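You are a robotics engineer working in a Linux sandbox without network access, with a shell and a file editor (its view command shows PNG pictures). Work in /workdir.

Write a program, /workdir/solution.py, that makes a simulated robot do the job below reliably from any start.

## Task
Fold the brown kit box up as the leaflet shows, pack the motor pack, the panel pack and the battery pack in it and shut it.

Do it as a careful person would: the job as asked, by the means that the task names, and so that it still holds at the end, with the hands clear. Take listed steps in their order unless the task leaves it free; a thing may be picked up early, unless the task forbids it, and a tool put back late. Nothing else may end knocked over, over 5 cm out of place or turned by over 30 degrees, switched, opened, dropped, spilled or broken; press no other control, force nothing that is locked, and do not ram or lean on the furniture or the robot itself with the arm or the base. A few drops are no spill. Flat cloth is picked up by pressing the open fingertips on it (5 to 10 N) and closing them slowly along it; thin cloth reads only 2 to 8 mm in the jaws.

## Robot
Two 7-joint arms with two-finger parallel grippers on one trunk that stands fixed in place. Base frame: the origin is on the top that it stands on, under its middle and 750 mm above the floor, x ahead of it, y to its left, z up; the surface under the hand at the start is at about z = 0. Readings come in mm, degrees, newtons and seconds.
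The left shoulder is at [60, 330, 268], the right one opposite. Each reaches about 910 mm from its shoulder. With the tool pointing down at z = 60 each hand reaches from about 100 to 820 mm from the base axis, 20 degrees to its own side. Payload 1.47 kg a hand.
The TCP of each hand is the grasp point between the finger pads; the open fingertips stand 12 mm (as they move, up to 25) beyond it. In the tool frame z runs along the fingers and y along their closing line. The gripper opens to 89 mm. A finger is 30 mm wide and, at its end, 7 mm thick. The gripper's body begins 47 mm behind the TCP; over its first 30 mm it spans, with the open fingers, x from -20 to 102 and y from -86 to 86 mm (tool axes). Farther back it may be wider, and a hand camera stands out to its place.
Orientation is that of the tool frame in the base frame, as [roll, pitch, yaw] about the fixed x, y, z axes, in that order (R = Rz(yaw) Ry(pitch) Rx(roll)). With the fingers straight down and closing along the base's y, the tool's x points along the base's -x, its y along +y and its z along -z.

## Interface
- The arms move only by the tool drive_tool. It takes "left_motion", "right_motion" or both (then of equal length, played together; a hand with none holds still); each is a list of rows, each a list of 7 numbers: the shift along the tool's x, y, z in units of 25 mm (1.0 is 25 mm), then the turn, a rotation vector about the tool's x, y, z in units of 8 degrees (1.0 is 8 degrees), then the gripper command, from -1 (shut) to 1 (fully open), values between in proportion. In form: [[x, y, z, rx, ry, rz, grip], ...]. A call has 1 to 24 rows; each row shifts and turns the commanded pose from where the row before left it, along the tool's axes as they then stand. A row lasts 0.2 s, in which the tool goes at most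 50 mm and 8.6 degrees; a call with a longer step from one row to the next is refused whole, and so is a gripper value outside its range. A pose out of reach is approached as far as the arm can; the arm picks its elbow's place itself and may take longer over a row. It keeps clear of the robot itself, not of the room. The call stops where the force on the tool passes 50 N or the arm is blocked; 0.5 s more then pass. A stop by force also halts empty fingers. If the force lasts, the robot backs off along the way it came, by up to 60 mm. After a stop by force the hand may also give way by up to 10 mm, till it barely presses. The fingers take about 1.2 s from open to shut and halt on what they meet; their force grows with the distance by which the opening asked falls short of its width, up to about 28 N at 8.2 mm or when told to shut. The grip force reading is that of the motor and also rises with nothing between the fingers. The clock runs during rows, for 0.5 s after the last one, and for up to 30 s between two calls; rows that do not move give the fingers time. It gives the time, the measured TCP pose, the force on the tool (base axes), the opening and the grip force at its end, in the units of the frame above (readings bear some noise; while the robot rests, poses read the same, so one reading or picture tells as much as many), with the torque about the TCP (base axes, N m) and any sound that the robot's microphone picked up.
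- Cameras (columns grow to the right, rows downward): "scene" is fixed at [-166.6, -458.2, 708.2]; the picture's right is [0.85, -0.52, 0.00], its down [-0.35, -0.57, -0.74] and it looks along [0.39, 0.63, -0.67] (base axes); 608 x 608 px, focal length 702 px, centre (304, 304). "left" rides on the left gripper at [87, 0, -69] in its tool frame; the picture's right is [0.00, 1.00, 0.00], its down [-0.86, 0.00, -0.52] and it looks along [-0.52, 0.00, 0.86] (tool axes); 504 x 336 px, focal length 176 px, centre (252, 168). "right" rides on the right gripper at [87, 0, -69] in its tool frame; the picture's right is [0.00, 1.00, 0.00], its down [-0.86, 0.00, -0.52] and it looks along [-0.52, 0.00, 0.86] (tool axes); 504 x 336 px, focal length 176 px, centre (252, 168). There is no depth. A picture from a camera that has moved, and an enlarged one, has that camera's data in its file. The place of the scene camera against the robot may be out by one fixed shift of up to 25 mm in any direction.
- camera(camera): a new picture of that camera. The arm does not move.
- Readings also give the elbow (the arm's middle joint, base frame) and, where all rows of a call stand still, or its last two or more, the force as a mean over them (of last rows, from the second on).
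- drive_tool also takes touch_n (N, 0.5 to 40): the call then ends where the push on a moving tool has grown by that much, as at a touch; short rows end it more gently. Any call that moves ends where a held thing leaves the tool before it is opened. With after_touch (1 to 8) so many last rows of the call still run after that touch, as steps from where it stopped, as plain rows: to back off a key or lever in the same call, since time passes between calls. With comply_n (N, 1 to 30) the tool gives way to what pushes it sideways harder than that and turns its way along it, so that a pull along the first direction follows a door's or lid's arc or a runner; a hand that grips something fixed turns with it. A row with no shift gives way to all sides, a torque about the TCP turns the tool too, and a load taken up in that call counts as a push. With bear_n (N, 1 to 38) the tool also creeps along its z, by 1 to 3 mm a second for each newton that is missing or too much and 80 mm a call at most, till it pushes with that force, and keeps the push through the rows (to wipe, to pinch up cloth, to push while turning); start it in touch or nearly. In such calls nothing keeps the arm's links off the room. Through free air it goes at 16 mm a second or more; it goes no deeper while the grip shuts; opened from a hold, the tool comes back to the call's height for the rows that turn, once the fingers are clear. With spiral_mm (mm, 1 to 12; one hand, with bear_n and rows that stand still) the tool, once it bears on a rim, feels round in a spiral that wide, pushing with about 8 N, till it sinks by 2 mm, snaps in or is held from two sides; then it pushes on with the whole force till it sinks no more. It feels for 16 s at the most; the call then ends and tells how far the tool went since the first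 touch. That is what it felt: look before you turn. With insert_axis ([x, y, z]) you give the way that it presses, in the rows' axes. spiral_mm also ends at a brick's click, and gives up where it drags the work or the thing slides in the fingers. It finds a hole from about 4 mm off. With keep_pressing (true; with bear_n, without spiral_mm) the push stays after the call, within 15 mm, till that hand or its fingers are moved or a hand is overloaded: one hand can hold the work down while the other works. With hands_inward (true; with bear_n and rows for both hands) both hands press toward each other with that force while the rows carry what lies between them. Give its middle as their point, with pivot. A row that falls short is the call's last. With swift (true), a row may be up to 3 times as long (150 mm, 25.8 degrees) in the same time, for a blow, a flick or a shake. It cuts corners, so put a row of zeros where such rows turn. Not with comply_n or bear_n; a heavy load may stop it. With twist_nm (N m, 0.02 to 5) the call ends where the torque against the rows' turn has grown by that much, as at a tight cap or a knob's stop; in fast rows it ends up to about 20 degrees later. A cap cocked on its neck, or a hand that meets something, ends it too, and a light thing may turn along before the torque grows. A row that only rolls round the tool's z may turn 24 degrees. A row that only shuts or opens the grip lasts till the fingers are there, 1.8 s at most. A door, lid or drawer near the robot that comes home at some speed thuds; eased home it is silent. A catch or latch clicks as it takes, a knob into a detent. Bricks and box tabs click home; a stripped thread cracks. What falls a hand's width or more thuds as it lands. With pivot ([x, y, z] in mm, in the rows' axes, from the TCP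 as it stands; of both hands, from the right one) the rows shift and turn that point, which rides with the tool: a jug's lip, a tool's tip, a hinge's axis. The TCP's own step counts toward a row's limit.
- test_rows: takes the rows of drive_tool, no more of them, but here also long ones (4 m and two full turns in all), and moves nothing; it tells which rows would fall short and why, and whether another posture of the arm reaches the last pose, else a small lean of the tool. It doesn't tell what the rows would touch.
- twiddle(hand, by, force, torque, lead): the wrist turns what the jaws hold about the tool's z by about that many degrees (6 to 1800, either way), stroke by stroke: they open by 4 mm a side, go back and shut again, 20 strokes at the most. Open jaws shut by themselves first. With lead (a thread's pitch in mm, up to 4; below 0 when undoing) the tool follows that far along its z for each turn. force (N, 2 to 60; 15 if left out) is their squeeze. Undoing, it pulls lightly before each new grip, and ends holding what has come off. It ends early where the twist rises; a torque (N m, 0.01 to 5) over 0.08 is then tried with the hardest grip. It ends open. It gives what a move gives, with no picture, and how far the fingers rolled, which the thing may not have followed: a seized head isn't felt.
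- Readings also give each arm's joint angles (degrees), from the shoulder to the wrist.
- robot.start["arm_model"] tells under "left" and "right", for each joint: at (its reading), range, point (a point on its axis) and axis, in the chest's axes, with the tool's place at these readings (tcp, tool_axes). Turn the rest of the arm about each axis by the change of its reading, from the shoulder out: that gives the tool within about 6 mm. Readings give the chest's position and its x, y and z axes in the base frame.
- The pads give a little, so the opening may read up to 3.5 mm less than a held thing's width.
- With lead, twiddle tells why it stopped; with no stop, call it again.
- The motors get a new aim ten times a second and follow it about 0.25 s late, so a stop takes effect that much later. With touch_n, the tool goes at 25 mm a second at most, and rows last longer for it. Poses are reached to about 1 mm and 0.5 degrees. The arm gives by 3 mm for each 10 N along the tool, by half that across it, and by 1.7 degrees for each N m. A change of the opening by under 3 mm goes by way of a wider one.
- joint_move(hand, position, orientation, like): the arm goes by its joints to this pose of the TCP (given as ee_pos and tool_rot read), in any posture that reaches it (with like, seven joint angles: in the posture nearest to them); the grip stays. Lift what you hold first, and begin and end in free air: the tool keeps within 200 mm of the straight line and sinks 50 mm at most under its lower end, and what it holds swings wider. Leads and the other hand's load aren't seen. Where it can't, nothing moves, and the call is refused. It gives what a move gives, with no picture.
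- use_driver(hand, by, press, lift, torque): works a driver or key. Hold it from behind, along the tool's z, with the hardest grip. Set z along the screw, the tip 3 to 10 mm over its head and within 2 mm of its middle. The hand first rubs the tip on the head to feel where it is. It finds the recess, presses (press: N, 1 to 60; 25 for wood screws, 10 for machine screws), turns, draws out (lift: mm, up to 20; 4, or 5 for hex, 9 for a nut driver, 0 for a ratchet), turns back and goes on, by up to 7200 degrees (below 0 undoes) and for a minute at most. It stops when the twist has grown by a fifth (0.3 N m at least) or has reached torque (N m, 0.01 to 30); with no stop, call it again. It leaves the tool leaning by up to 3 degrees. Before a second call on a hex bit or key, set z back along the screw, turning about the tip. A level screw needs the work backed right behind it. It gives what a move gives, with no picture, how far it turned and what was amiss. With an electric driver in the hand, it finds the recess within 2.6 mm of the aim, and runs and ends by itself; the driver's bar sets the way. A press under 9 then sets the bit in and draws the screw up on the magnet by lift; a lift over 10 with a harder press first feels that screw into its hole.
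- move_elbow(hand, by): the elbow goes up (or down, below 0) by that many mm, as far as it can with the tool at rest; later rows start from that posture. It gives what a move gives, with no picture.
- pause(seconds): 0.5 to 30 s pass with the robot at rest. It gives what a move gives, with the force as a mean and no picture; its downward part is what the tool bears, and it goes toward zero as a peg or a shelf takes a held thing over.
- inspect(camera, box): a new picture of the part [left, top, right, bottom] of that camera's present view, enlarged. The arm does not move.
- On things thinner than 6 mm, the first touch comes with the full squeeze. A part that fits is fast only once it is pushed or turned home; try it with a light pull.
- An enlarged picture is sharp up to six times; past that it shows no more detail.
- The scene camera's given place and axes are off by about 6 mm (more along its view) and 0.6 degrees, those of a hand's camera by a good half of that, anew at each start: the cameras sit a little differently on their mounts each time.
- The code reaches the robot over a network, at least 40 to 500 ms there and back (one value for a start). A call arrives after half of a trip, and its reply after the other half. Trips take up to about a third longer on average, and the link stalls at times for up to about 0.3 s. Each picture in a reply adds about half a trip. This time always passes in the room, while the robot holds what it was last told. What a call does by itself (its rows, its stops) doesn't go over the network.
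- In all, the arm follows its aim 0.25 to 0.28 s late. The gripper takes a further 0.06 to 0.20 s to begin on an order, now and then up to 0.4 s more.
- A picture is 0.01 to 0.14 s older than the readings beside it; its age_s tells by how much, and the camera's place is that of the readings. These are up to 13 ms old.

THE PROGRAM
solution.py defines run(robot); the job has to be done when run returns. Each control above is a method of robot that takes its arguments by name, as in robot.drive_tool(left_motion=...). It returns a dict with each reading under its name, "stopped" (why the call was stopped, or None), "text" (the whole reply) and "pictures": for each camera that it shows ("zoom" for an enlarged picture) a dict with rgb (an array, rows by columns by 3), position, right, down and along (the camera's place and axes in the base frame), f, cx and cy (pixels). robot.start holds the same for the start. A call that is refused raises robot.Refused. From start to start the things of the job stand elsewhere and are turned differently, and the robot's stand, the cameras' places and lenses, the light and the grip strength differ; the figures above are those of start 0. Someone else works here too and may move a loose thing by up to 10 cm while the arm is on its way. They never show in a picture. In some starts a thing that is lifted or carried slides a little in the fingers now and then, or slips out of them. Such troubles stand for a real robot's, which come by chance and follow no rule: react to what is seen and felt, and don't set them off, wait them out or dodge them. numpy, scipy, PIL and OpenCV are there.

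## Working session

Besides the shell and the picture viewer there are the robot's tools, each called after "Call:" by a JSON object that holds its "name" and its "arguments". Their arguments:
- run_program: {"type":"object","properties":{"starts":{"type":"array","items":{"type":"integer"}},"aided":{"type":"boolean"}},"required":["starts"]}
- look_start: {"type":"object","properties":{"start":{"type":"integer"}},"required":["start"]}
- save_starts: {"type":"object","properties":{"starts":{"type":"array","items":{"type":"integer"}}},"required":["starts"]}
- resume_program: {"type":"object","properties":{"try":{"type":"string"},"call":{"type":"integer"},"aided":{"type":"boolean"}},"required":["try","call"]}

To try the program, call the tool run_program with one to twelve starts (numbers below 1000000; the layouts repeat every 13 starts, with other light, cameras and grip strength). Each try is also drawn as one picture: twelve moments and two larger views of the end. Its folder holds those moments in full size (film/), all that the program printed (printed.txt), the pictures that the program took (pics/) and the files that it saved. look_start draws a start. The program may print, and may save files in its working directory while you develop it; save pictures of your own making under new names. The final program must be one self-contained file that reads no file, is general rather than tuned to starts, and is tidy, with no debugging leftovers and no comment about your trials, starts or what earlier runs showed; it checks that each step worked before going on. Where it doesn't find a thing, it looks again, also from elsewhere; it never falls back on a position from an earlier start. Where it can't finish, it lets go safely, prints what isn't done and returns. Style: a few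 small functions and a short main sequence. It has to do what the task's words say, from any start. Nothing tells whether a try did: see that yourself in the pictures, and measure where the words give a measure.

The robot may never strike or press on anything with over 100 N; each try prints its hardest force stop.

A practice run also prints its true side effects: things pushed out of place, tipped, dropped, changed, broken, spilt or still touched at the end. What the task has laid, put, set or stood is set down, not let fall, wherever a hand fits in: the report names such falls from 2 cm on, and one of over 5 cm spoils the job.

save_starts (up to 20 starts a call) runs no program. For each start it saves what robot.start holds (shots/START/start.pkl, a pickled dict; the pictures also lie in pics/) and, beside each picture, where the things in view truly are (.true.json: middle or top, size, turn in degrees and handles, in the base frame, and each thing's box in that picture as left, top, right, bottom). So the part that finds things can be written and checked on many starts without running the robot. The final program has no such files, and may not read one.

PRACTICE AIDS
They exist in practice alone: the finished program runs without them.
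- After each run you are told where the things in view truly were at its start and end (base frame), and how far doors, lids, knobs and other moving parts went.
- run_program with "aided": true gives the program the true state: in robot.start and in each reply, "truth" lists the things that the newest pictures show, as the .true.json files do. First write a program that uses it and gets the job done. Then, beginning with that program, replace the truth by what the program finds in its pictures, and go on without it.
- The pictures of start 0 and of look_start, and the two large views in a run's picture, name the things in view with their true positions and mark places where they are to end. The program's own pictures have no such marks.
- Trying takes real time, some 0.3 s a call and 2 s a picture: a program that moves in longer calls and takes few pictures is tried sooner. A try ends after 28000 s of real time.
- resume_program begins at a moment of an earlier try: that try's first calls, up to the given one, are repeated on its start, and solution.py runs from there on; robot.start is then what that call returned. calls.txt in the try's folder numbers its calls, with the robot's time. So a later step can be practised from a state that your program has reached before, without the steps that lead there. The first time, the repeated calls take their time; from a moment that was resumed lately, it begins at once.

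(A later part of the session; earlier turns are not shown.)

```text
truly, at the start (base frame, mm): brown kit box middle [174.0, 145.0, 2.0], turned -12.0 degrees; motor pack middle [197.0, -169.0, 22.0], turned -63.0 degrees; brown kit box inside top [174.0, 147.0, 3.0], turned -12.0 degrees; panel pack middle [270.0, -140.0, 17.0], turned -72.0 degrees; battery pack middle [342.0, -111.0, 18.0], turned -60.0 degrees; box leaflet middle [473.0, 211.0, 133.0], turned -81.0 degrees; brown kit box right back ear middle [312.0, 213.0, 2.0], turned to 0.0 degrees (shut 90.0, open 0.0); brown kit box right side middle [292.0, 120.0, 2.0], turned to 0.0 degrees (shut 90.0, open 0.0); brown kit box right lid wing middle [321.0, 307.0, 2.0], turned to 0.0 degrees (shut 90.0, open 0.0); brown kit box right front ear middle [272.0, 25.0, 2.0], turned to -0.0 degrees (shut 90.0, open 0.0); pack board middle [270.0, -140.0, 4.0], turned -68.0 degrees; brown kit box back wall middle [194.0, 239.0, 2.0], turned to -0.0 degrees (shut 90.0, open 0.0); brown kit box lid middle [213.0, 327.0, 2.0], turned to 0.0 degrees (shut 90.0, open 0.0); brown kit box front wall middle [154.0, 52.0, 2.0], turned to -0.0 degrees (shut 90.0, open 0.0); brown kit box wall top middle [148.0, 25.0, 2.0], turned to -0.0 degrees (shut 90.0, open 0.0); brown kit box lid flap middle [231.0, 411.0, 2.0], turned to 0.0 degrees (shut 90.0, open 0.0)
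truly, at the end (base frame, mm): brown kit box middle [181.0, 81.0, 2.0], turned 2.0 degrees; motor pack middle [144.0, 47.0, 17.0], turned -178.0 degrees; brown kit box inside top [181.0, 83.0, 3.0], turned 2.0 degrees; panel pack middle [226.0, 73.0, 12.0], turned -179.0 degrees; battery pack middle [142.0, 106.0, 13.0], turned -178.0 degrees; brown kit box lid flap middle [180.0, 138.0, 183.0], turned to 30.3 degrees (shut 90.0, open 0.0); brown kit box lid middle [179.0, 167.0, 104.0], turned to 52.2 degrees (shut 90.0, open 0.0); brown kit box right lid wing middle [270.0, 151.0, 102.0], turned to 93.0 degrees (shut 90.0, open 0.0); brown kit box left lid wing middle [88.0, 146.0, 102.0], turned to 93.1 degrees (shut 90.0, open 0.0); brown kit box wall top middle [183.0, 12.0, 50.0], turned to 80.4 degrees (shut 90.0, open 0.0); brown kit box inner wall middle [183.0, 16.0, 27.0], turned to 98.6 degrees (shut 90.0, open 0.0); brown kit box front wall middle [183.0, 9.0, 26.0], turned to 89.5 degrees (shut 90.0, open 0.0); brown kit box right side middle [278.0, 84.0, 26.0], turned to 89.6 degrees (shut 90.0, open 0.0); brown kit box left side middle [84.0, 78.0, 26.0], turned to 89.0 degrees (shut 90.0, open 0.0); brown kit box right back ear middle [249.0, 151.0, 26.0], turned to 89.4 degrees (shut 90.0, open 0.0); brown kit box left back ear middle [109.0, 148.0, 26.0], turned to 88.1 degrees (shut 90.0, open 0.0)
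truly, parts that move: brown kit box right back ear turns from 90 (shut) to 0 (open) degrees: 0 at the start, -27.3 to 172 on the way, 89.4 at the end; brown kit box right side turns from 90 (shut) to 0 (open) degrees: 0 at the start, 0 to 147 on the way, 89.6 at the end; brown kit box right lid wing turns from 90 (shut) to 0 (open) degrees: 0 at the start, 0 to 172 on the way, 93 at the end; brown kit box right front ear turns from 90 (shut) to 0 (open) degrees: -0 at the start, -27.3 to 145.8 on the way, 89.6 at the end; brown kit box back wall turns from 90 (shut) to 0 (open) degrees: -0 at the start, -1 to 90.6 on the way, 89.5 at the end; brown kit box lid turns from 90 (shut) to 0 (open) degrees: 0 at the start, -0.6 to 88.2 on the way, 52.2 at the end; brown kit box front wall turns from 90 (shut) to 0 (open) degrees: -0 at the start, -0.2 to 90.6 on the way, 89.5 at the end; brown kit box wall top turns from 90 (shut) to 0 (open) degrees: -0 at the start, -0 to 84.2 on the way, 80.4 at the end
3
Stopped: shut_lid did not work. Not done: shut lid

start 69: the program ran to its end; ended at 1017 s after 680 calls; force stops 0; side effects: none; picture: runs/068_start69/film.png
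truly, at the start (base frame, mm): brown kit box middle [152.0, -148.0, 2.0], turned -22.0 degrees; motor pack middle [215.0, -491.0, 22.0], turned 106.0 degrees; panel pack middle [138.0, -506.0, 17.0], turned 97.0 degrees; battery pack middle [62.0, -521.0, 18.0], turned 109.0 degrees; box leaflet middle [482.0, -148.0, 133.0], turned -84.0 degrees; brown kit box right lid wing middle [325.0, -13.0, 2.0], turned to 0.0 degrees (shut 90.0, open 0.0); yellow t-shirt middle [101.0, -923.0, 36.0]; brown kit box right back ear middle [300.0, -104.0, 2.0], turned to 0.0 degrees (shut 90.0, open 0.0); brown kit box lid flap middle [254.0, 105.0, 2.0], turned to 0.0 degrees (shut 90.0, open 0.0); brown kit box lid middle [222.0, 25.0, 2.0], turned to 0.0 degrees (shut 90.0, open 0.0); blue tray middle [195.0, -935.0, 20.0], turned -90.0 degrees; pack board middle [138.0, -506.0, 4.0], turned 101.0 degrees; brown kit box right side middle [264.0, -193.0, 2.0], turned to 0.0 degrees (shut 90.0, open 0.0); brown kit box back wall middle [188.0, -59.0, 2.0], turned to -0.0 degrees (shut 90.0, open 0.0)
truly, at the end (base frame, mm): brown kit box middle [184.0, 79.0, 2.0], turned 2.0 degrees; motor pack middle [146.0, 43.0, 17.0], turned -177.0 degrees; brown kit box inside top [184.0, 81.0, 3.0], turned 2.0 degrees; panel pack middle [224.0, 74.0, 12.0], turned -177.0 degrees; battery pack middle [146.0, 103.0, 13.0], turned -176.0 degrees; brown kit box lid flap middle [182.0, 135.0, 182.0], turned to 31.7 degrees (shut 90.0, open 0.0); brown kit box lid middle [180.0, 165.0, 104.0], turned to 52.4 degrees (shut 90.0, open 0.0); brown kit box left lid wing middle [90.0, 143.0, 102.0], turned to 91.6 degrees (shut 90.0, open 0.0); brown kit box right lid wing middle [272.0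, 151.0, 102.0], turned to 93.0 degrees (shut 90.0, open 0.0); brown kit box wall top middle [187.0, 11.0, 50.0], turned to 76.5 degrees (shut 90.0, open 0.0); brown kit box inner wall middle [187.0, 15.0, 28.0], turned to 102.4 degrees (shut 90.0, open 0.0); brown kit box front wall middle [187.0, 8.0, 26.0], turned to 89.6 degrees (shut 90.0, open 0.0); brown kit box left side middle [87.0, 75.0, 26.0], turned to 88.8 degrees (shut 90.0, open 0.0); brown kit box right side middle [281.0, 83.0, 26.0], turned to 89.7 degrees (shut 90.0, open 0.0); brown kit box left back ear middle [111.0, 145.0, 26.0], turned to 88.0 degrees (shut 90.0, open 0.0); brown kit box right back ear middle [251.0, 151.0, 26.0], turned to 89.4 degrees (shut 90.0, open 0.0)
truly, parts that move: brown kit box right lid wing turns from 90 (shut) to 0 (open) degrees: 0 at the start, 0 to 172 on the way, 93 at the end; brown kit box right back ear turns from 90 (shut) to 0 (open) degrees: 0 at the start, -25.7 to 172 on the way, 89.4 at the end; brown kit box lid flap turns from 90 (shut) to 0 (open) degrees: 0 at the start, 0 to 111.7 on the way, 31.7 at the end; brown kit box lid turns from 90 (shut) to 0 (open) degrees: 0 at the start, -0.6 to 89.3 on the way, 52.4 at the end; brown kit box right side turns from 90 (shut) to 0 (open) degrees: 0 at the start, 0 to 146.7 on the way, 89.7 at the end; brown kit box back wall turns from 90 (shut) to 0 (open) degrees: -0 at the start, -1.2 to 90.6 on the way, 70.7 at the end; brown kit box right front ear turns from 90 (shut) to 0 (open) degrees: -0 at the start, -25.7 to 90.2 on the way, 89.6 at the end; brown kit box wall top turns from 90 (shut) to 0 (open) degrees: -0 at the start, -0 to 80.9 on the way, 76.5 at the end
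4
pack_box: stopped in row 8 (right hand): the held thing left the tool; the commanded pose is now the measured one
pack_box: stopped in row 12 (right hand): the held thing left the tool; the commanded pose is now the measured one
Stopped: shut_lid did not work. Not done: shut lid

start 70: the program ran to its end; ended at 1025 s after 608 calls; force stops 0; side effects: none; picture: runs/068_start70/film.png
truly, at the start (base frame, mm): brown kit box middle [175.0, 171.0, 2.0], turned -4.0 degrees; motor pack middle [196.0, -201.0, 22.0], turned 89.0 degrees; brown kit box inside top [175.0, 172.0, 3.0], turned -4.0 degrees; panel pack middle [118.0, -193.0, 17.0], turned 80.0 degrees; battery pack middle [40.0, -186.0, 18.0], turned 92.0 degrees; box leaflet middle [442.0, 124.0, 133.0], turned -88.0 degrees; brown kit box right side middle [295.0, 162.0, 2.0], turned to 0.0 degrees (shut 90.0, open 0.0); brown kit box right front ear middle [288.0, 64.0, 2.0], turned to -0.0 degrees (shut 90.0, open 0.0); brown kit box right back ear middle [302.0, 257.0, 2.0], turned to 0.0 degrees (shut 90.0, open 0.0); brown kit box front wall middle [168.0, 75.0, 2.0], turned to -0.0 degrees (shut 90.0, open 0.0); brown kit box right lid wing middle [299.0, 351.0, 2.0], turned to 0.0 degrees (shut 90.0, open 0.0); brown kit box back wall middle [182.0, 266.0, 2.0], turned to -0.0 degrees (shut 90.0, open 0.0); brown kit box wall top middle [166.0, 48.0, 2.0], turned to -0.0 degrees (shut 90.0, open 0.0); pack board middle [118.0, -193.0, 4.0], turned 84.0 degrees; brown kit box inner wall middle [164.0, 21.0, 2.0], turned to 0.0 degrees (shut 90.0, open 0.0); brown kit box lid middle [189.0, 356.0, 2.0], turned to 0.0 degrees (shut 90.0, open 0.0)
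truly, at the end (base frame, mm): brown kit box middle [185.0, 68.0, 2.0], turned 0.0 degrees; motor pack middle [148.0, 32.0, 17.0], turned 1.0 degrees; brown kit box inside top [185.0, 70.0, 3.0], turned 0.0 degrees; panel pack middle [229.0, 62.0, 12.0], turned -1.0 degrees; battery pack middle [145.0, 92.0, 13.0], turned 1.0 degrees; brown kit box lid flap middle [185.0, 127.0, 183.0], turned to 31.3 degrees (shut 90.0, open 0.0); brown kit box lid middle [185.0, 155.0, 104.0], turned to 51.7 degrees (shut 90.0, open 0.0); brown kit box right lid wing middle [277.0, 137.0, 103.0], turned to 91.4 degrees (shut 90.0, open 0.0); brown kit box left lid wing middle [94.0, 137.0, 103.0], turned to 92.7 degrees (shut 90.0, open 0.0); brown kit box wall top middle [185.0, 0.0, 50.0], turned to 80.4 degrees (shut 90.0, open 0.0); brown kit box inner wall middle [185.0, 4.0, 27.0], turned to 98.7 degrees (shut 90.0, open 0.0); brown kit box front wall middle [185.0, -3.0, 26.0], turned to 89.5 degrees (shut 90.0, open 0.0); brown kit box right side middle [282.0, 68.0, 26.0], turned to 89.3 degrees (shut 90.0, open 0.0); brown kit box left side middle [88.0, 69.0, 26.0], turned to 89.3 degrees (shut 90.0, open 0.0); brown kit box right back ear middle [255.0, 137.0, 26.0], turned to 89.0 degrees (shut 90.0, open 0.0); brown kit box left back ear middle [115.0, 138.0, 26.0], turned to 88.6 degrees (shut 90.0, open 0.0)
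truly, parts that move: brown kit box right side turns from 90 (shut) to 0 (open) degrees: 0 at the start, 0 to 146.8 on the way, 89.3 at the end; brown kit box right front ear turns from 90 (shut) to 0 (open) degrees: -0 at the start, -26.5 to 148.9 on the way, 89.6 at the end; brown kit box right back ear turns from 90 (shut) to 0 (open) degrees: 0 at the start, -26.5 to 172 on the way, 89 at the end; brown kit box front wall turns from 90 (shut) to 0 (open) degrees: -0 at the start, -0.2 to 90.6 on the way, 89.5 at the end; brown kit box right lid wing turns from 90 (shut) to 0 (open) degrees: 0 at the start, 0 to 172 on the way, 91.4 at the end; brown kit box back wall turns from 90 (shut) to 0 (open) degrees: -0 at the start, -0.5 to 90.7 on the way, 51.2 at the end; brown kit box wall top turns from 90 (shut) to 0 (open) degrees: -0 at the start, -0 to 85.1 on the way, 80.4 at the end; brown kit box inner wall turns from 90 (shut) to 0 (open) degrees: 0 at the start, 0 to 110.2 on the way, 98.7 at the end
5
Stopped: shut_lid did not work. Not done: shut lid

start 71: the program ran to its end; ended at 1046 s after 656 calls; force stops 0; side effects: none; picture: runs/068_start71/film.png
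truly, at the start (base frame, mm): brown kit box middle [120.0, 182.0, 2.0], turned 175.0 degrees; motor pack middle [173.0, 520.0, 22.0], turned 51.0 degrees; brown kit box inside top [120.0, 181.0, 3.0], turned 175.0 degrees; panel pack middle [117.0, 574.0, 17.0], turned 42.0 degrees; battery pack middle [62.0, 629.0, 18.0], turned 54.0 degrees; pack board middle [117.0, 574.0, 4.0], turned 46.0 degrees; brown kit box left back ear middle [233.0, 78.0, 2.0], turned to 0.0 degrees (shut 90.0, open 0.0); yellow t-shirt middle [149.0, 973.0, 36.0]; brown kit box left lid wing middle [215.0, -15.0, 2.0], turned to 0.0 degrees (shut 90.0, open 0.0); brown kit box left side middle [241.0, 172.0, 2.0], turned to 0.0 degrees (shut 90.0, open 0.0); blue tray middle [55.0, 985.0, 20.0], turned 90.0 degrees
truly, at the end (base frame, mm): brown kit box middle [183.0, -78.0, 2.0], turned 179.0 degrees; motor pack middle [145.0, -45.0, 17.0], turned -1.0 degrees; brown kit box inside top [183.0, -79.0, 3.0], turned 179.0 degrees; panel pack middle [223.0, -70.0, 12.0], turned -1.0 degrees; battery pack middle [146.0, -104.0, 13.0], turned -2.0 degrees; brown kit box lid flap middle [181.0, -136.0, 183.0], turned to 30.9 degrees (shut 90.0, open 0.0); brown kit box lid middle [180.0, -164.0, 104.0], turned to 51.7 degrees (shut 90.0, open 0.0); brown kit box left lid wing middle [271.0, -148.0, 103.0], turned to 96.1 degrees (shut 90.0, open 0.0); brown kit box right lid wing middle [90.0, -144.0, 103.0], turned to 92.4 degrees (shut 90.0, open 0.0); brown kit box wall top middle [184.0, -9.0, 50.0], turned to 80.0 degrees (shut 90.0, open 0.0); brown kit box inner wall middle [184.0, -13.0, 27.0], turned to 99.0 degrees (shut 90.0, open 0.0); brown kit box front wall middle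 [184.0, -6.0, 26.0], turned to 89.5 degrees (shut 90.0, open 0.0); brown kit box left side middle [279.0, -80.0, 26.0], turned to 89.4 degrees (shut 90.0, open 0.0); brown kit box right side middle [86.0, -75.0, 26.0], turned to 88.9 degrees (shut 90.0, open 0.0); brown kit box left back ear middle [251.0, -148.0, 26.0], turned to 88.6 degrees (shut 90.0, open 0.0); brown kit box right back ear middle [111.0, -145.0, 26.0], turned to 88.1 degrees (shut 90.0, open 0.0)
truly, parts that move: brown kit box left back ear turns from 90 (shut) to 0 (open) degrees: 0 at the start, -20.3 to 172 on the way, 88.6 at the end; brown kit box left lid wing turns from 90 (shut) to 0 (open) degrees: 0 at the start, 0 to 172 on the way, 96.1 at the end; brown kit box left side turns from 90 (shut) to 0 (open) degrees: 0 at the start, 0 to 144.5 on the way, 89.4 at the end; brown kit box left front ear turns from 90 (shut) to 0 (open) degrees: -0 at the start, -20.3 to 147.6 on the way, 89.6 at the end; brown kit box inner wall turns from 90 (shut) to 0 (open) degrees: 0 at the start, 0 to 121.6 on the way, 99 at the end; brown kit box wall top turns from 90 (shut) to 0 (open) degrees: -0 at the start, -1.4 to 84.1 on the way, 80 at the end; brown kit box front wall turns from 90 (shut) to 0 (open) degrees: -0 at the start, -0.2 to 90.6 on the way, 89.5 at the end; brown kit box right front ear turns from 90 (shut) to 0 (open) degrees: -0 at the start, -24.9 to 147.9 on the way, 89.6 at the end
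6
Stopped: shut_lid did not work. Not done: shut lid

start 72: the program ran to its end; ended at 923 s after 615 calls; force stops 0; side effects: none; picture: runs/068_start72/film.png
truly, at the start (base frame, mm): brown kit box middle [70.0, -152.0, 2.0], turned -177.0 degrees; motor pack middle [216.0, 192.0, 22.0], turned 105.0 degrees; brown kit box inside top [70.0, -153.0, 3.0], turned -177.0 degrees; panel pack middle [139.0, 178.0, 17.0], turned 96.0 degrees; battery pack middle [62.0, 164.0, 18.0], turned 108.0 degrees; brown kit box left front ear middle [185.0, -47.0, 2.0], turned to -0.0 degrees (shut 90.0, open 0.0); brown kit box left side middle [191.0, -145.0, 2.0], turned to 0.0 degrees (shut 90.0, open 0.0); yellow t-shirt middle [149.0, 673.0, 36.0]; brown kit box left back ear middle [196.0, -240.0, 2.0], turned to 0.0 degrees (shut 90.0, open 0.0); brown kit box front wall middle [65.0, -56.0, 2.0], turned to -0.0 degrees (shut 90.0, open 0.0); pack board middle [139.0, 178.0, 4.0], turned 100.0 degrees; brown kit box wall top middle [63.0, -29.0, 2.0], turned to -0.0 degrees (shut 90.0, open 0.0); brown kit box inner wall middle [61.0, -2.0, 2.0], turned to 0.0 degrees (shut 90.0, open 0.0)
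truly, at the end (base frame, mm): brown kit box middle [185.0, -66.0, 2.0], turned -180.0 degrees; motor pack middle [146.0, -33.0, 17.0], turned -180.0 degrees; brown kit box inside top [185.0, -68.0, 3.0], turned -180.0 degrees; panel pack middle [226.0, -58.0, 12.0], turned 180.0 degrees; battery pack middle [149.0, -93.0, 13.0], turned 180.0 degrees; brown kit box lid flap middle [185.0, -124.0, 182.0], turned to 31.5 degrees (shut 90.0, open 0.0); brown kit box lid middle [185.0, -153.0, 104.0], turned to 51.9 degrees (shut 90.0, open 0.0); brown kit box left lid wing middle [277.0, -135.0, 103.0], turned to 90.5 degrees (shut 90.0, open 0.0); brown kit box right lid wing middle [94.0, -135.0, 103.0], turned to 91.9 degrees (shut 90.0, open 0.0); brown kit box wall top middle [185.0, 2.0, 50.0], turned to 85.2 degrees (shut 90.0, open 0.0); brown kit box inner wall middle [185.0, -2.0, 27.0], turned to 93.9 degrees (shut 90.0, open 0.0); brown kit box front wall middle [185.0, 5.0, 26.0], turned to 89.4 degrees (shut 90.0, open 0.0); brown kit box left side middle [281.0, -66.0, 26.0], turned to 89.7 degrees (shut 90.0, open 0.0); brown kit box right side middle [88.0, -67.0, 26.0], turned to 89.2 degrees (shut 90.0, open 0.0); brown kit box left back ear middle [255.0, -135.0, 26.0], turned to 89.4 degrees (shut 90.0, open 0.0); brown kit box right back ear middle [115.0, -136.0, 26.0], turned to 88.3 degrees (shut 90.0, open 0.0)
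truly, parts that move: brown kit box left front ear turns from 90 (shut) to 0 (open) degrees: -0 at the start, -22.9 to 146.8 on the way, 89.6 at the end; brown kit box left side turns from 90 (shut) to 0 (open) degrees: 0 at the start, 0 to 145.6 on the way, 89.7 at the end; brown kit box left back ear turns from 90 (shut) to 0 (open) degrees: 0 at the start, -22.9 to 172 on the way, 89.4 at the end; brown kit box front wall turns from 90 (shut) to 0 (open) degrees: -0 at the start, -0.2 to 90.6 on the way, 89.4 at the end; brown kit box wall top turns from 90 (shut) to 0 (open) degrees: -0 at the start, -0 to 91.5 on the way, 85.2 at the end; brown kit box inner wall turns from 90 (shut) to 0 (open) degrees: 0 at the start, 0 to 109.3 on the way, 93.9 at the end; brown kit box left lid wing turns from 90 (shut) to 0 (open) degrees: 0 at the start, 0 to 172 on the way, 90.5 at the end; brown kit box lid turns from 90 (shut) to 0 (open) degrees: 0 at the start, -0.3 to 88.3 on the way, 51.9 at the end
7
pack_box: stopped in row 9 (left hand): the held thing left the tool; the commanded pose is now the measured one
Stopped: shut_lid did not work. Not done: shut lid

start 74: the program ran to its end; ended at 887 s after 591 calls; force stops 0; side effects: none; picture: runs/068_start74/film.png
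truly, at the start (base frame, mm): brown kit box middle [195.0, -161.0, 2.0], turned 161.0 degrees; motor pack middle [211.0, 194.0, 22.0], turned 94.0 degrees; brown kit box inside top [195.0, -163.0, 3.0], turned 161.0 degrees; panel pack middle [133.0, 195.0, 17.0], turned 85.0 degrees; brown kit box left front ear middle [341.0, -107.0, 2.0], turned to -0.0 degrees (shut 90.0, open 0.0); brown kit box left side middle [310.0, -200.0, 2.0], turned to 0.0 degrees (shut 90.0, open 0.0); brown kit box front wall middle [226.0, -70.0, 2.0], turned to -0.0 degrees (shut 90.0, open 0.0); brown kit box left back ear middle [279.0, -290.0, 2.0], turned to 0.0 degrees (shut 90.0, open 0.0); brown kit box wall top middle [234.0, -44.0, 2.0], turned to -0.0 degrees (shut 90.0, open 0.0); brown kit box inner wall middle [243.0, -19.0, 2.0], turned to 0.0 degrees (shut 90.0, open 0.0); brown kit box back wall middle [165.0, -252.0, 2.0], turned to -0.0 degrees (shut 90.0, open 0.0); pack board middle [133.0, 195.0, 4.0], turned 89.0 degrees; brown kit box left lid wing middle [240.0, -376.0, 2.0], turned to 0.0 degrees (shut 90.0, open 0.0); brown kit box right side middle [81.0, -123.0, 2.0], turned to 0.0 degrees (shut 90.0, open 0.0); brown kit box lid middle [136.0, -338.0, 2.0], turned to 0.0 degrees (shut 90.0, open 0.0)
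truly, at the end (base frame, mm): brown kit box middle [184.0, -68.0, 2.0], turned -180.0 degrees; motor pack middle [146.0, -40.0, 17.0], turned 179.0 degrees; brown kit box inside top [184.0, -70.0, 3.0], turned -180.0 degrees; panel pack middle [228.0, -62.0, 12.0], turned -179.0 degrees; battery pack middle [143.0, -90.0, 13.0], turned 179.0 degrees; brown kit box lid flap middle [184.0, -127.0, 183.0], turned to 31.7 degrees (shut 90.0, open 0.0); brown kit box lid middle [184.0, -155.0, 104.0], turned to 51.5 degrees (shut 90.0, open 0.0); brown kit box left lid wing middle [276.0, -136.0, 103.0], turned to 92.9 degrees (shut 90.0, open 0.0); brown kit box right lid wing middle [93.0, -137.0, 103.0], turned to 91.9 degrees (shut 90.0, open 0.0); brown kit box wall top middle [184.0, 1.0, 50.0], turned to 83.3 degrees (shut 90.0, open 0.0); brown kit box inner wall middle [184.0, -3.0, 27.0], turned to 95.8 degrees (shut 90.0, open 0.0); brown kit box front wall middle [184.0, 4.0, 26.0], turned to 89.4 degrees (shut 90.0, open 0.0); brown kit box left side middle [281.0, -68.0, 26.0], turned to 89.6 degrees (shut 90.0, open 0.0); brown kit box left back ear middle [254.0, -136.0, 26.0], turned to 89.2 degrees (shut 90.0, open 0.0); brown kit box right side middle [87.0, -68.0, 26.0], turned to 89.0 degrees (shut 90.0, open 0.0); brown kit box right back ear middle [114.0, -137.0, 26.0], turned to 88.4 degrees (shut 90.0, open 0.0)
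truly, parts that move: brown kit box left front ear turns from 90 (shut) to 0 (open) degrees: -0 at the start, -22.2 to 146.1 on the way, 89.6 at the end; brown kit box left side turns from 90 (shut) to 0 (open) degrees: 0 at the start, 0 to 145.3 on the way, 89.6 at the end; brown kit box front wall turns from 90 (shut) to 0 (open) degrees: -0 at the start, -0.2 to 90.6 on the way, 89.4 at the end; brown kit box left back ear turns from 90 (shut) to 0 (open) degrees: 0 at the start, -22.2 to 172 on the way, 89.2 at the end; brown kit box wall top turns from 90 (shut) to 0 (open) degrees: -0 at the start, -0.9 to 86.6 on the way, 83.3 at the end; brown kit box inner wall turns from 90 (shut) to 0 (open) degrees: 0 at the start, 0 to 113.7 on the way, 95.8 at the end; brown kit box back wall turns from 90 (shut) to 0 (open) degrees: -0 at the start, -0.5 to 90.7 on the way, 51.2 at the end; brown kit box left lid wing turns from 90 (shut) to 0 (open) degrees: 0 at the start, 0 to 172 on the way, 92.9 at the end
9
go_home: a pose was out of reach
Stopped: shut_lid did not work. Not done: shut lid

start 75: the program ran to its end; ended at 984 s after 651 calls; force stops 0; side effects: none; picture: runs/068_start75/film.png
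truly, at the start (base frame, mm): brown kit box middle [73.0, -180.0, 2.0], turned -172.0 degrees; motor pack middle [155.0, 72.0, 22.0], turned -1.0 degrees; brown kit box inside top [73.0, -182.0, 3.0], turned -172.0 degrees; panel pack middle [163.0, 150.0, 17.0], turned -10.0 degrees; battery pack middle [171.0, 228.0, 18.0], turned 2.0 degrees; brown kit box left back ear middle [206.0, -257.0, 2.0], turned to 0.0 degrees (shut 90.0, open 0.0); brown kit box left lid wing middle [209.0, -352.0, 2.0], turned to 0.0 degrees (shut 90.0, open 0.0); pack board middle [163.0, 150.0, 4.0], turned -6.0 degrees; brown kit box left side middle [192.0, -163.0, 2.0], turned to 0.0 degrees (shut 90.0, open 0.0); brown kit box left front ear middle [178.0, -66.0, 2.0], turned to -0.0 degrees (shut 90.0, open 0.0)
truly, at the end (base frame, mm): brown kit box middle [183.0, -70.0, 2.0], turned -180.0 degrees; motor pack middle [143.0, -44.0, 17.0], turned 0.0 degrees; brown kit box inside top [183.0, -71.0, 3.0], turned -180.0 degrees; panel pack middle [226.0, -63.0, 12.0], turned 0.0 degrees; battery pack middle [146.0, -96.0, 13.0], turned 0.0 degrees; brown kit box lid flap middle [183.0, -126.0, 182.0], turned to 30.0 degrees (shut 90.0, open 0.0); brown kit box lid middle [184.0, -156.0, 104.0], turned to 52.4 degrees (shut 90.0, open 0.0); brown kit box left lid wing middle [274.0, -137.0, 102.0], turned to 95.4 degrees (shut 90.0, open 0.0); brown kit box right lid wing middle [92.0, -137.0, 102.0], turned to 91.8 degrees (shut 90.0, open 0.0); brown kit box wall top middle [183.0, -1.0, 50.0], turned to 75.9 degrees (shut 90.0, open 0.0); brown kit box inner wall middle [183.0, -5.0, 28.0], turned to 103.0 degrees (shut 90.0, open 0.0); brown kit box front wall middle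 [183.0, 2.0, 26.0], turned to 89.6 degrees (shut 90.0, open 0.0); brown kit box left side middle [279.0, -70.0, 26.0], turned to 91.1 degrees (shut 90.0, open 0.0); brown kit box right side middle [86.0, -70.0, 26.0], turned to 88.9 degrees (shut 90.0, open 0.0); brown kit box left back ear middle [253.0, -138.0, 25.0], turned to 89.5 degrees (shut 90.0, open 0.0); brown kit box right back ear middle [114.0, -139.0, 26.0], turned to 88.0 degrees (shut 90.0, open 0.0)
truly, parts that move: brown kit box left back ear turns from 90 (shut) to 0 (open) degrees: 0 at the start, -23.2 to 172 on the way, 89.5 at the end; brown kit box left lid wing turns from 90 (shut) to 0 (open) degrees: 0 at the start, 0 to 172 on the way, 95.4 at the end; brown kit box left side turns from 90 (shut) to 0 (open) degrees: 0 at the start, 0 to 145.7 on the way, 91.1 at the end; brown kit box left front ear turns from 90 (shut) to 0 (open) degrees: -0 at the start, -23.2 to 149.8 on the way, 89.6 at the end; brown kit box lid turns from 90 (shut) to 0 (open) degrees: 0 at the start, -0.9 to 88.6 on the way, 52.4 at the end; brown kit box back wall turns from 90 (shut) to 0 (open) degrees: -0 at the start, -2.1 to 90.6 on the way, 51.3 at the end; brown kit box lid flap turns from 90 (shut) to 0 (open) degrees: 0 at the start, 0 to 106.7 on the way, 30 at the end; brown kit box front wall turns from 90 (shut) to 0 (open) degrees: -0 at the start, -0.2 to 90.6 on the way, 89.6 at the end
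10
clear_the_way: stopped in row 7 (left hand): the held thing left the tool; the commanded pose is now the measured one
Stopped: shut_lid did not work. Not done: shut lid

start 76: the program ran to its end; ended at 988 s after 610 calls; force stops 0; side effects: none; picture: runs/068_start76/film.png
truly, at the start (base frame, mm): brown kit box middle [158.0, 107.0, 2.0], turned 7.0 degrees; motor pack middle [90.0, -182.0, 22.0], turned -78.0 degrees; brown kit box inside top [157.0, 109.0, 3.0], turned 7.0 degrees; panel pack middle [167.0, -173.0, 17.0], turned -87.0 degrees; battery pack middle [245.0, -163.0, 18.0], turned -75.0 degrees; box leaflet middle [440.0, 1.0, 133.0], turned -84.0 degrees; brown kit box right front ear middle [290.0, 26.0, 2.0], turned to -0.0 degrees (shut 90.0, open 0.0); brown kit box right side middle [277.0, 123.0, 2.0], turned to 0.0 degrees (shut 90.0, open 0.0); brown kit box right back ear middle [265.0, 217.0, 2.0], turned to 0.0 degrees (shut 90.0, open 0.0); brown kit box front wall middle [170.0, 12.0, 2.0], turned to -0.0 degrees (shut 90.0, open 0.0); brown kit box wall top middle [173.0, -15.0, 2.0], turned to -0.0 degrees (shut 90.0, open 0.0); brown kit box inner wall middle [177.0, -41.0, 2.0], turned to 0.0 degrees (shut 90.0, open 0.0); brown kit box back wall middle [145.0, 202.0, 2.0], turned to -0.0 degrees (shut 90.0, open 0.0); brown kit box right lid wing middle [242.0, 309.0, 2.0], turned to 0.0 degrees (shut 90.0, open 0.0); pack board middle [167.0, -173.0, 4.0], turned -83.0 degrees
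truly, at the end (base frame, mm): brown kit box middle [188.0, 67.0, 2.0], turned 0.0 degrees; motor pack middle [148.0, 39.0, 17.0], turned -180.0 degrees; brown kit box inside top [188.0, 69.0, 3.0], turned 0.0 degrees; panel pack middle [229.0, 59.0, 12.0], turned 180.0 degrees; battery pack middle [147.0, 95.0, 13.0], turned -177.0 degrees; brown kit box lid flap middle [188.0, 124.0, 182.0], turned to 30.9 degrees (shut 90.0, open 0.0); brown kit box lid middle [188.0, 153.0, 104.0], turned to 52.4 degrees (shut 90.0, open 0.0); brown kit box left lid wing middle [96.0, 135.0, 102.0], turned to 92.5 degrees (shut 90.0, open 0.0); brown kit box right lid wing middle [279.0, 135.0, 102.0], turned to 91.6 degrees (shut 90.0, open 0.0); brown kit box wall top middle [188.0, -1.0, 50.0], turned to 84.0 degrees (shut 90.0, open 0.0); brown kit box inner wall middle [188.0, 3.0, 27.0], turned to 95.1 degrees (shut 90.0, open 0.0); brown kit box front wall middle [188.0, -5.0, 26.0], turned to 89.4 degrees (shut 90.0, open 0.0); brown kit box left side middle [91.0, 67.0, 26.0], turned to 88.9 degrees (shut 90.0, open 0.0); brown kit box left back ear middle [118.0, 136.0, 26.0], turned to 88.1 degrees (shut 90.0, open 0.0); brown kit box right side middle [285.0, 68.0, 26.0], turned to 89.3 degrees (shut 90.0, open 0.0); brown kit box right back ear middle [257.0, 136.0, 26.0], turned to 89.2 degrees (shut 90.0, open 0.0)
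truly, parts that move: brown kit box right front ear turns from 90 (shut) to 0 (open) degrees: -0 at the start, -23 to 148.4 on the way, 89.6 at the end; brown kit box right side turns from 90 (shut) to 0 (open) degrees: 0 at the start, 0 to 145.6 on the way, 89.3 at the end; brown kit box right back ear turns from 90 (shut) to 0 (open) degrees: 0 at the start, -23 to 172 on the way, 89.2 at the end; brown kit box front wall turns from 90 (shut) to 0 (open) degrees: -0 at the start, -0.2 to 90.6 on the way, 89.4 at the end; brown kit box wall top turns from 90 (shut) to 0 (open) degrees: -0 at the start, -0 to 95.9 on the way, 84 at the end; brown kit box inner wall turns from 90 (shut) to 0 (open) degrees: 0 at the start, -0.3 to 109.4 on the way, 95.1 at the end; brown kit box back wall turns from 90 (shut) to 0 (open) degrees: -0 at the start, -0.2 to 90.6 on the way, 88 at the end; brown kit box right lid wing turns from 90 (shut) to 0 (open) degrees: 0 at the start, 0 to 172 on the way, 91.6 at the end
11
Stopped: shut_lid did not work. Not done: shut lid

start 77: the program ran to its end; ended at 1010 s after 651 calls; force stops 0; side effects: none; picture: runs/068_start77/film.png
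truly, at the start (base frame, mm): brown kit box middle [99.0, -163.0, 2.0], turned 20.0 degrees; motor pack middle [377.0, -578.0, 22.0], turned 66.0 degrees; brown kit box inside top [98.0, -161.0, 3.0], turned 20.0 degrees; panel pack middle [309.0, -540.0, 17.0], turned 57.0 degrees; battery pack middle [241.0, -502.0, 18.0], turned 69.0 degrees; box leaflet middle [438.0, -115.0, 133.0], turned -75.0 degrees; yellow t-shirt middle [101.0, -1023.0, 36.0]; pack board middle [309.0, -540.0, 4.0], turned 61.0 degrees; blue tray middle [195.0, -1035.0, 20.0], turned -90.0 degrees; brown kit box right side middle [212.0, -121.0, 2.0], turned to 0.0 degrees (shut 90.0, open 0.0); brown kit box right back ear middle [179.0, -32.0, 2.0], turned to 0.0 degrees (shut 90.0, open 0.0); brown kit box right front ear middle [246.0, -213.0, 2.0], turned to -0.0 degrees (shut 90.0, open 0.0)
truly, at the end (base frame, mm): brown kit box middle [182.0, 70.0, 2.0], turned 1.0 degrees; motor pack middle [147.0, 34.0, 17.0], turned -178.0 degrees; brown kit box inside top [182.0, 72.0, 3.0], turned 1.0 degrees; panel pack middle [225.0, 63.0, 12.0], turned -179.0 degrees; battery pack middle [143.0, 93.0, 13.0], turned -178.0 degrees; brown kit box lid flap middle [181.0, 127.0, 183.0], turned to 30.9 degrees (shut 90.0, open 0.0); brown kit box lid middle [181.0, 156.0, 104.0], turned to 51.9 degrees (shut 90.0, open 0.0); brown kit box right lid wing middle [272.0, 139.0, 103.0], turned to 91.8 degrees (shut 90.0, open 0.0); brown kit box left lid wing middle [90.0, 137.0, 103.0], turned to 92.1 degrees (shut 90.0, open 0.0); brown kit box wall top middle [183.0, 2.0, 50.0], turned to 75.1 degrees (shut 90.0, open 0.0); brown kit box inner wall middle [183.0, 5.0, 28.0], turned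 to 103.7 degrees (shut 90.0, open 0.0); brown kit box right side middle [279.0, 71.0, 26.0], turned to 89.4 degrees (shut 90.0, open 0.0); brown kit box left side middle [85.0, 69.0, 26.0], turned to 88.9 degrees (shut 90.0, open 0.0); brown kit box right back ear middle [251.0, 139.0, 26.0], turned to 89.3 degrees (shut 90.0, open 0.0); brown kit box left back ear middle [111.0, 138.0, 26.0], turned to 88.4 degrees (shut 90.0, open 0.0); brown kit box back wall middle [181.0, 157.0, 20.0], turned to 51.3 degrees (shut 90.0, open 0.0)
truly, parts that move: brown kit box right side turns from 90 (shut) to 0 (open) degrees: 0 at the start, 0 to 144.3 on the way, 89.4 at the end; brown kit box right back ear turns from 90 (shut) to 0 (open) degrees: 0 at the start, -19.6 to 172 on the way, 89.3 at the end; brown kit box right front ear turns from 90 (shut) to 0 (open) degrees: -0 at the start, -19.6 to 149.8 on the way, 89.6 at the end; brown kit box inner wall turns from 90 (shut) to 0 (open) degrees: -0 at the start, -0 to 121.7 on the way, 103.7 at the end; brown kit box wall top turns from 90 (shut) to 0 (open) degrees: -0 at the start, -0 to 82.9 on the way, 75.1 at the end; brown kit box front wall turns from 90 (shut) to 0 (open) degrees: -0 at the start, -0.2 to 90.6 on the way, 89.6 at the end; brown kit box left front ear turns from 90 (shut) to 0 (open) degrees: -0 at the start, -27.4 to 147.4 on the way, 89.6 at the end; brown kit box right lid wing turns from 90 (shut) to 0 (open) degrees: 0 at the start, 0 to 172 on the way, 91.8 at the end
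12
Stopped: shut_lid did not work. Not done: shut lid
```

```bash
cd /workdir && cat dev/lid.py && cat dev/main.py && cat dev/v.sh && grep -n "shut_lid" runs/068_start76/log.txt | head; dev/v.sh 068_start76 'shut_lid' 70
```

```text
def near_wing(rig):
    make_room(rig)
    hold(rig, 'N', (60, 186, 3), tool(X, 8), against=X)
    travel(rig, 'F', at_tip(vec(-50, 0, 130), tool(Y, 0, -15), 45))
    rig.move(F=[at_tip(vec(-90, 130, 120), tool(Y, 0, -15), 45)])
    Panel(rig, 'F', 'near wing', vec(-92, 190, 1.5), -X, 40, Y, (0, -15)).fold(178, 10)
    let_go(rig, 'N')


def far_wing(rig):
    hold(rig, 'F', (-55, 186, 3), tool(-X, -5), against=-X)
    Panel(rig, 'N', 'far wing', vec(92, 190, 1.5), X, 40, -Y).fold(178, 10)
    let_go(rig, 'F')


def fold_flap(rig):
    hold(rig, 'F', (40, 132, 3), tool(X, 0, -8), against=-Y)
    Panel(rig, 'N', 'flap', vec(58, 252.6, 1.5), Y, 39.9, X, (12, 0)).fold(108)
    let_go(rig, 'F')


def slope(angle):
    return vec(0, cos(angle), sin(angle))


def lid_point(angle, r, off=1.5):
    """A point on the lid's outer face; the back wall takes the first 90 degrees."""
    return BACK + 48.2 * slope(min(angle, 90)) + r * slope(angle) + off * slope(angle - 90) + X * 50


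def back_wall(rig):
    """Lifts the lid by its flap till the back wall stands against the ears, and lets it spring back."""
    def at(angle):
        grip = about(at_tip(vec(58, 252.6, 14), tool(X, 12), 0), vec(0, 252.6, 1.5), X, max(0, angle - 59) / 2)
        return shifted(grip, 180.9 * (slope(angle) - Y) + Z * np.clip(angle - first, 0, 8))
    first = int(max(0, rig.angle['back wall'] + 0.73 * rig.angle['lid']))
    if first > 24:
        return
    hold(rig, 'F', (-40, -25, 3), tool(X, 0, -5), 15)
    pinch(rig, 'N', vec(58, 71.7, 14) + 180.9 * slope(first), tool(X, 12), 70, 60)
    rig.move(step=20, N=[at(a) for a in [*range(first + 5, 96, 5), *[96] * 8]])
    st(rig, 'lifted', 'NF')
    rig.move(N=[at(a) for a in range(92, 35, -8)])
    unpinch(rig, 'N', 50, 60)
    st(rig, 'let go', 'N')
    let_go(rig, 'F')


def behind_lid(angle):
    """N's shut fingers behind the lid's free edge."""
    down = np.interp(angle, [30, 45, 90], [9, 12, 34])
    return at_tip(lid_point(angle, 132.7) - Z * down, tool(X, np.interp(angle, [50, 80], [12, 4])), 0, -Y, 7)


def on_lid(angle, r=50):
    """N's shut fingers on the lid, at r from its crease."""
    lean = min(22, angle - 90, max(0, 178 - angle))
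    deep = np.interp(angle, [150, 165], [0, 1.5])
    return at_tip(lid_point(angle, r, 1.5 - deep), tool(X, 6, lean), 0, -Y, 7)


def on_flap(angle, flap):
    """F's shut fingers on the flap."""
    point = lid_point(angle, 132.7, 0) + 23 * slope(angle + flap) + 1.5 * slope(angle + flap - 90)
    return at_tip(point - 5 * X, tool(-X, 0, -23), 0, Y, 7)


def swing_lid(rig):
    """N swings the lid over till its wings are in the box. F, leaning clear of the flap, stops the box sliding."""
    brace = poke(vec(48, -73, 26), -Y, tool(-X, 20, -45))
    hover(rig, 'F', shifted(brace, -10 * Y), 70)
    rig.move(F=[shifted(brace, -10 * Y), brace])
    st(rig, 'braced', 'F', 1)
    if rig.angle['lid'] < 30:
        first = int(np.clip(rig.angle['back wall'] - 6, 15, 30))
        approach(rig, 'N', shifted(behind_lid(first), Y * 20), 70)
        st(rig, 'behind', 'N', 1)
        rig.move(step=15, N=[behind_lid(a) for a in [*range(first, 90, 6), 90]])
        st(rig, 'upright')
        rig.move(step=15, N=[on_lid(a, np.interp(a, [90, 114], [98, 50])) for a in range(96, 145, 4)])
    else:                        # a creased lid gives way before the back wall does, unless it is pushed low down
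        approach(rig, 'N', at_tip(vec(50, 165, 57), tool(X, 6), 0), 150)
        st(rig, 'behind', 'N', 1)
        rig.move(step=8, N=[on_lid(140, 15)])
        st(rig, 'wall up')
        rig.move(step=6, N=[on_lid(144)])
    rig.angle.update({'back wall': 51, 'lid': 42})
    st(rig, 'over', 'NF', 1)
    rig.move(F=[shifted(brace, -18 * Y), shifted(on_flap(154, 30), vec(0, -45, 8))])
    st(rig, 'F gone', 'NF', 1)


def tuck_flap(rig):
    """F turns the flap in behind the front wall while N lowers the lid."""
    rig.move(step=10, N=[on_lid(149), on_lid(154)])
    rig.move(F=[up(on_flap(154, 30), 6)])
    st(rig, '154')
    for angle, flap in ((154, 55), (154, 80), (155, 106), (160, 108), (164, 105), (167, 99)):
        rig.move(step=6, N=[on_lid(angle)], F=[on_flap(angle, flap)])
        st(rig, f'{angle} {flap}')
    rig.move(step=15, F=[shifted(rig.goal('F'), vec(0, y, z)) for y, z in ((-12, 4), (-45, 35))])
    st(rig, 'F off')


def shut_lid(rig):
    swing_lid(rig)
    tuck_flap(rig)
    rig.move(step=3, N=[on_lid(172), on_lid(178)])
    st(rig, '177', 'N')
    let_go(rig, 'N')
def attempt(rig, action, *arguments):
    """Tries an action; where it goes wrong, the hands back off."""
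    try:
        action(rig, *arguments)
        return True
    except (Failed, rig.robot.Refused) as trouble:
        print(f'{action.__name__}: {trouble}')
        log('TROUBLE', action.__name__, trouble); st(rig, 'at', j=1)
        back_off(rig)
        return False


# each step, where the box lies for it, the angles at which it leaves the creases and the least that will do
STEPS = (
    (survey, FLAT, {}, {}),
    (far_side, FLAT, {'far side': 74, 'far front ear': 76, 'far back ear': -10}, {'far side': 55, 'far front ear': 55}),
    (near_side, TRAY, {'near side': 70, 'near front ear': 76, 'near back ear': -12}, {'near side': 55, 'near front ear': 55}),
    (front_wall, TRAY, {'front wall': 38, 'wall top': 8, 'inner wall': 22}, {'front wall': 20}),
    (roll_wall, TRAY, ROLLED, {'front wall': 78, 'inner wall': 70}),
    (back_ears, EARS, {'near back ear': 92, 'far back ear': 92}, {'near back ear': 75, 'far back ear': 75}),
    (clear_the_way, EARS, {}, {}),
    (near_wing, LID, {'near wing': 94}, {'near wing': 85}),
    (far_wing, LID, {'far wing': 94}, {'far wing': 85}),
    (fold_flap, LID, {'flap': 56}, {'flap': 40}),
    (back_wall, LID, {'back wall': 33, 'lid': 3, 'flap': 52}, {'back wall': 18}),
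    (pack_box, PACKING, {}, {}),
    (shut_lid, PACKING, SHUT, {'back wall': 78, 'lid': 80}),
)


def achieve(rig, step, place, expected, least):
    """Does a step, and again if it goes wrong or the panels do not stand at their least angles."""
    for _ in range(4):
        bring(rig, place)
        went_well = attempt(rig, step)
        look_round(rig, expected)
        if went_well and all(rig.angle[panel] >= angle for panel, angle in least.items()):
            log('====', step.__name__, 'done, calls', rig.robot.n); st(rig, 'state', '')
            return
        log('AGAIN', step.__name__); st(rig, 'state', '')
    raise Failed(f'{step.__name__} did not work')


def run(robot):
    rig, left = Rig(robot), list(STEPS)
    try:
        find_blank(rig)
        while left:
            achieve(rig, *left[0])
            left.pop(0)
    except (Failed, robot.Refused) as trouble:
        back_off(rig)
        print(f'Stopped: {trouble}. Not done:', ', '.join(step.__name__.replace('_', ' ') for step, *_ in left))
        log('FAILED', trouble); st(rig, 'at', j=1)
#!/bin/bash
# v.sh run from nlines
cd /workdir; echo "## $1"; sed -n "/${2:-VARIANT}/,\$p" runs/$1/log.txt | sed 's/j\[[^]]*\]//g; s/ [0-9]*s / /; s/\.[0-9]*//g; s/  */ /g; s/\[ /[/g; s/ \]/]/g; s/ o0//g; s/ e\[0 0 0\]//g' | grep -v "^behind\|^bring" | head -${3:-22} | cut -c1-170
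257:AGAIN shut_lid
276:AGAIN shut_lid
300:AGAIN shut_lid
324:AGAIN shut_lid
326:FAILED shut_lid did not work
## 068_start76
AGAIN shut_lid
state bw=90 fbe=89 ffe=90 fs=90 fwg=92 flap=31 fw=89 iw=93 lid=50 nbe=90 nfe=90 ns=89 nwg=94 wt=86 box[1 -1 2] -0
 see look True err[-1 2] 0 moved [-0 0] 
braced F[41 -94 38] F[0 0 0] bw=50 box[0 1 2] 1
wall up N[52 78 81] F[0 0 1] F[41 -94 38] e[-0 -0 0] F[-1 -1 0] bw=87 lid=58 box[1 1 2] 1
over N[50 48 100] F[0 1 1] F[41 -94 38] e[-0 -0 0] F[0 0 0] lid=61 box[1 1 2] 1
F gone N[50 48 100] F[1 1 1] F[45 -131 134] F[0 0 0] box[1 1 2] 1
154 N[53 42 92] e[-0 -0 -0] F[0 -1 1] F[44 -87 135] F[1 1 0] lid=72 box[1 0 2] 1
154 55 N[53 42 91] F[0 1 2] F[45 -85 116] F[0 0 0] flap=34 box[1 0 2] 1
154 80 N[52 42 91] F[0 0 1] F[44 -76 110] F[0 -1 0] flap=44 box[1 2 2] 1
155 106 N[52 43 91] F[0 0 0] F[45 -69 103] F[0 -1 0] lid=77 box[1 9 2] 2
160 108 N[51 38 89] F[0 1 0] F[44 -71 91] F[0 0 -1] lid=81 box[0 11 2] 3
164 105 N[52 36 84] F[-1 0 2] F[44 -73 82] F[0 1 0] lid=84 box[0 11 2] 3
167 99 N[53 34 83] F[-1 0 1] F[46 -76 77] F[0 0 1] box[0 11 2] 3
F off N[53 34 83] F[1 1 1] F[43 -121 113] F[0 0 1] box[0 11 2] 3
177 N[53 27 79] e[0 -1 3] F[0 1 8] bw=89 flap=26 lid=88 box[0 11 2] 3
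 see look_round True err[-0 -9] -0 BIGERR moved [-0 1] bw=48/89 lid=49/51 flap=44/31
AGAIN shut_lid
state bw=89 fbe=89 ffe=90 fs=89 fwg=92 flap=31 fw=89 iw=93 lid=51 nbe=90 nfe=90 ns=89 nwg=93 wt=86 box[0 9 2] 1
 see look True err[-0 0] -0 moved [0 9] 
pinched F[21 -69 55] F[0 0 0] o10 bw=51 box[0 0 2] 0
carried F[22 -66 55] e[0 2 0] F[-1 0 3] o10 box[1 2 2] 0
 see look_round True err[-1 1] 0 moved [-0 2] bw=52/51 lid=50/51 flap=29/31
 see look True err[-1 2] 0 moved [-0 1] 
braced F[42 -97 40] F[0 0 0] box[2 -2 2] 1
wall up N[52 77 81] F[1 2 1] F[42 -97 40] e[-0 -0 0] F[-1 0 0] bw=85 lid=58 box[1 -2 2] 1
over N[52 46 101] F[-1 1 0] F[42 -97 40] e[-0 -0 0] F[0 0 1] lid=63 box[1 -2 2] 1
F gone N[52 46 101] e[0 0 -0] F[0 0 0] F[46 -130 137] F[0 0 1] box[1 -2 2] -0
154 N[52 44 92] e[-0 1 0] F[-1 0 1] F[43 -87 132] F[0 0 0] lid=71 box[1 -2 2] -0
154 55 N[52 44 92] F[-1 0 0] F[46 -83 117] F[0 -1 0] flap=45 box[1 -2 2] -0
154 80 N[52 43 92] F[0 0 1] F[44 -78 110] F[1 0 0] flap=48 lid=74 box[0 2 2] 1
155 106 N[52 41 91] F[-1 0 1] F[45 -69 102] F[0 -1 0] lid=78 box[0 8 2] 3
160 108 N[51 40 88] F[0 0 1] F[44 -72 92] F[1 0 1] lid=81 box[0 9 2] 3
164 105 N[52 35 85] F[1 1 0] F[45 -73 83] F[1 0 0] bw=87 lid=84 box[0 9 2] 3
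167 99 N[53 34 83] F[1 0 -1] F[45 -75 75] F[0 0 0] flap=45 lid=86 box[0 9 2] 3
F off N[53 34 83] e[-0 0 0] F[0 0 2] F[44 -120 112] F[0 0 -1] box[0 9 2] 3
177 N[52 28 79] e[0 -0 3] F[-1 -1 9] flap=24 box[0 9 2] 3
 see look_round True err[-0 1] -0 moved [-0 11] bw=53/72 lid=50/52 flap=30/31
AGAIN shut_lid
state bw=72 fbe=89 ffe=90 fs=89 fwg=92 flap=31 fw=89 iw=94 lid=52 nbe=90 nfe=90 ns=89 nwg=93 wt=85 box[1 -2 2] 1
 see look True err[-0 1] -0 moved [0 0] 
pinched F[17 -69 54] F[0 0 0] o10 bw=51 box[1 -1 2] 0
carried F[19 -70 56] F[1 1 -1] o10 box[2 -2 3] 0
 see look_round True err[-0 2] -0 moved [2 0] bw=53/50 lid=49/51 flap=27/31
 see look True err[-1 2] 0 moved [-0 0] 
braced F[42 -96 39] F[0 0 2] box[0 -1 2] 1
wall up N[51 78 82] F[0 0 0] F[42 -97 39] e[-0 -0 0] F[-1 -1 0] bw=82 lid=60 box[0 -1 2] 1
over N[53 47 100] F[-1 1 1] F[42 -97 39] e[-0 -0 0] F[0 -1 1] lid=63 box[0 -2 2] 1
F gone N[53 47 100] e[0 0 -0] F[0 1 0] F[45 -133 137] F[0 0 -1] box[0 -2 2] -0
154 N[52 42 92] e[0 -0 0] F[0 1 2] F[45 -86 132] F[1 1 1] bw=85 lid=72 box[0 -2 2] -0
154 55 N[51 42 92] F[0 -1 1] F[45 -83 118] F[-1 1 0] flap=37 box[0 -2 2] -0
154 80 N[52 41 92] F[0 0 0] F[44 -78 109] F[0 -2 1] flap=46 box[0 2 2] 1
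155 106 N[52 43 90] F[0 1 0] F[44 -69 103] F[-1 -1 0] lid=77 box[0 9 2] 2
160 108 N[51 39 89] F[0 0 0] F[45 -71 91] F[0 0 0] lid=81 box[0 10 2] 2
164 105 N[53 37 85] F[0 0 1] F[45 -74 82] F[-1 0 0] lid=84 box[0 10 2] 2
167 99 N[52 33 83] F[0 0 -1] F[44 -76 75] F[0 -1 0] box[0 10 2] 2
F off N[52 33 84] e[-0 0 0] F[0 0 0] F[43 -120 112] F[1 1 1] flap=43 box[0 10 2] 2
177 N[53 27 79] e[0 -1 3] F[-4 1 10] bw=88 flap=21 lid=89 box[0 10 2] 2
 see look_round True err[-0 1] -0 moved [-1 12] bw=53/88 lid=51/52 flap=29/31
AGAIN shut_lid
state bw=88 fbe=89 ffe=90 fs=89 fwg=92 flap=31 fw=89 iw=95 lid=52 nbe=88 nfe=90 ns=89 nwg=92 wt=84 box[1 -2 2] 0
FAILED shut_lid did not work
at N[104 259 342] e[-0 -0 -0] F[0 -1 -1] o88 F[-1 -2 231] F[0 -1 -1] o88 box[1 -2 2] 0
```

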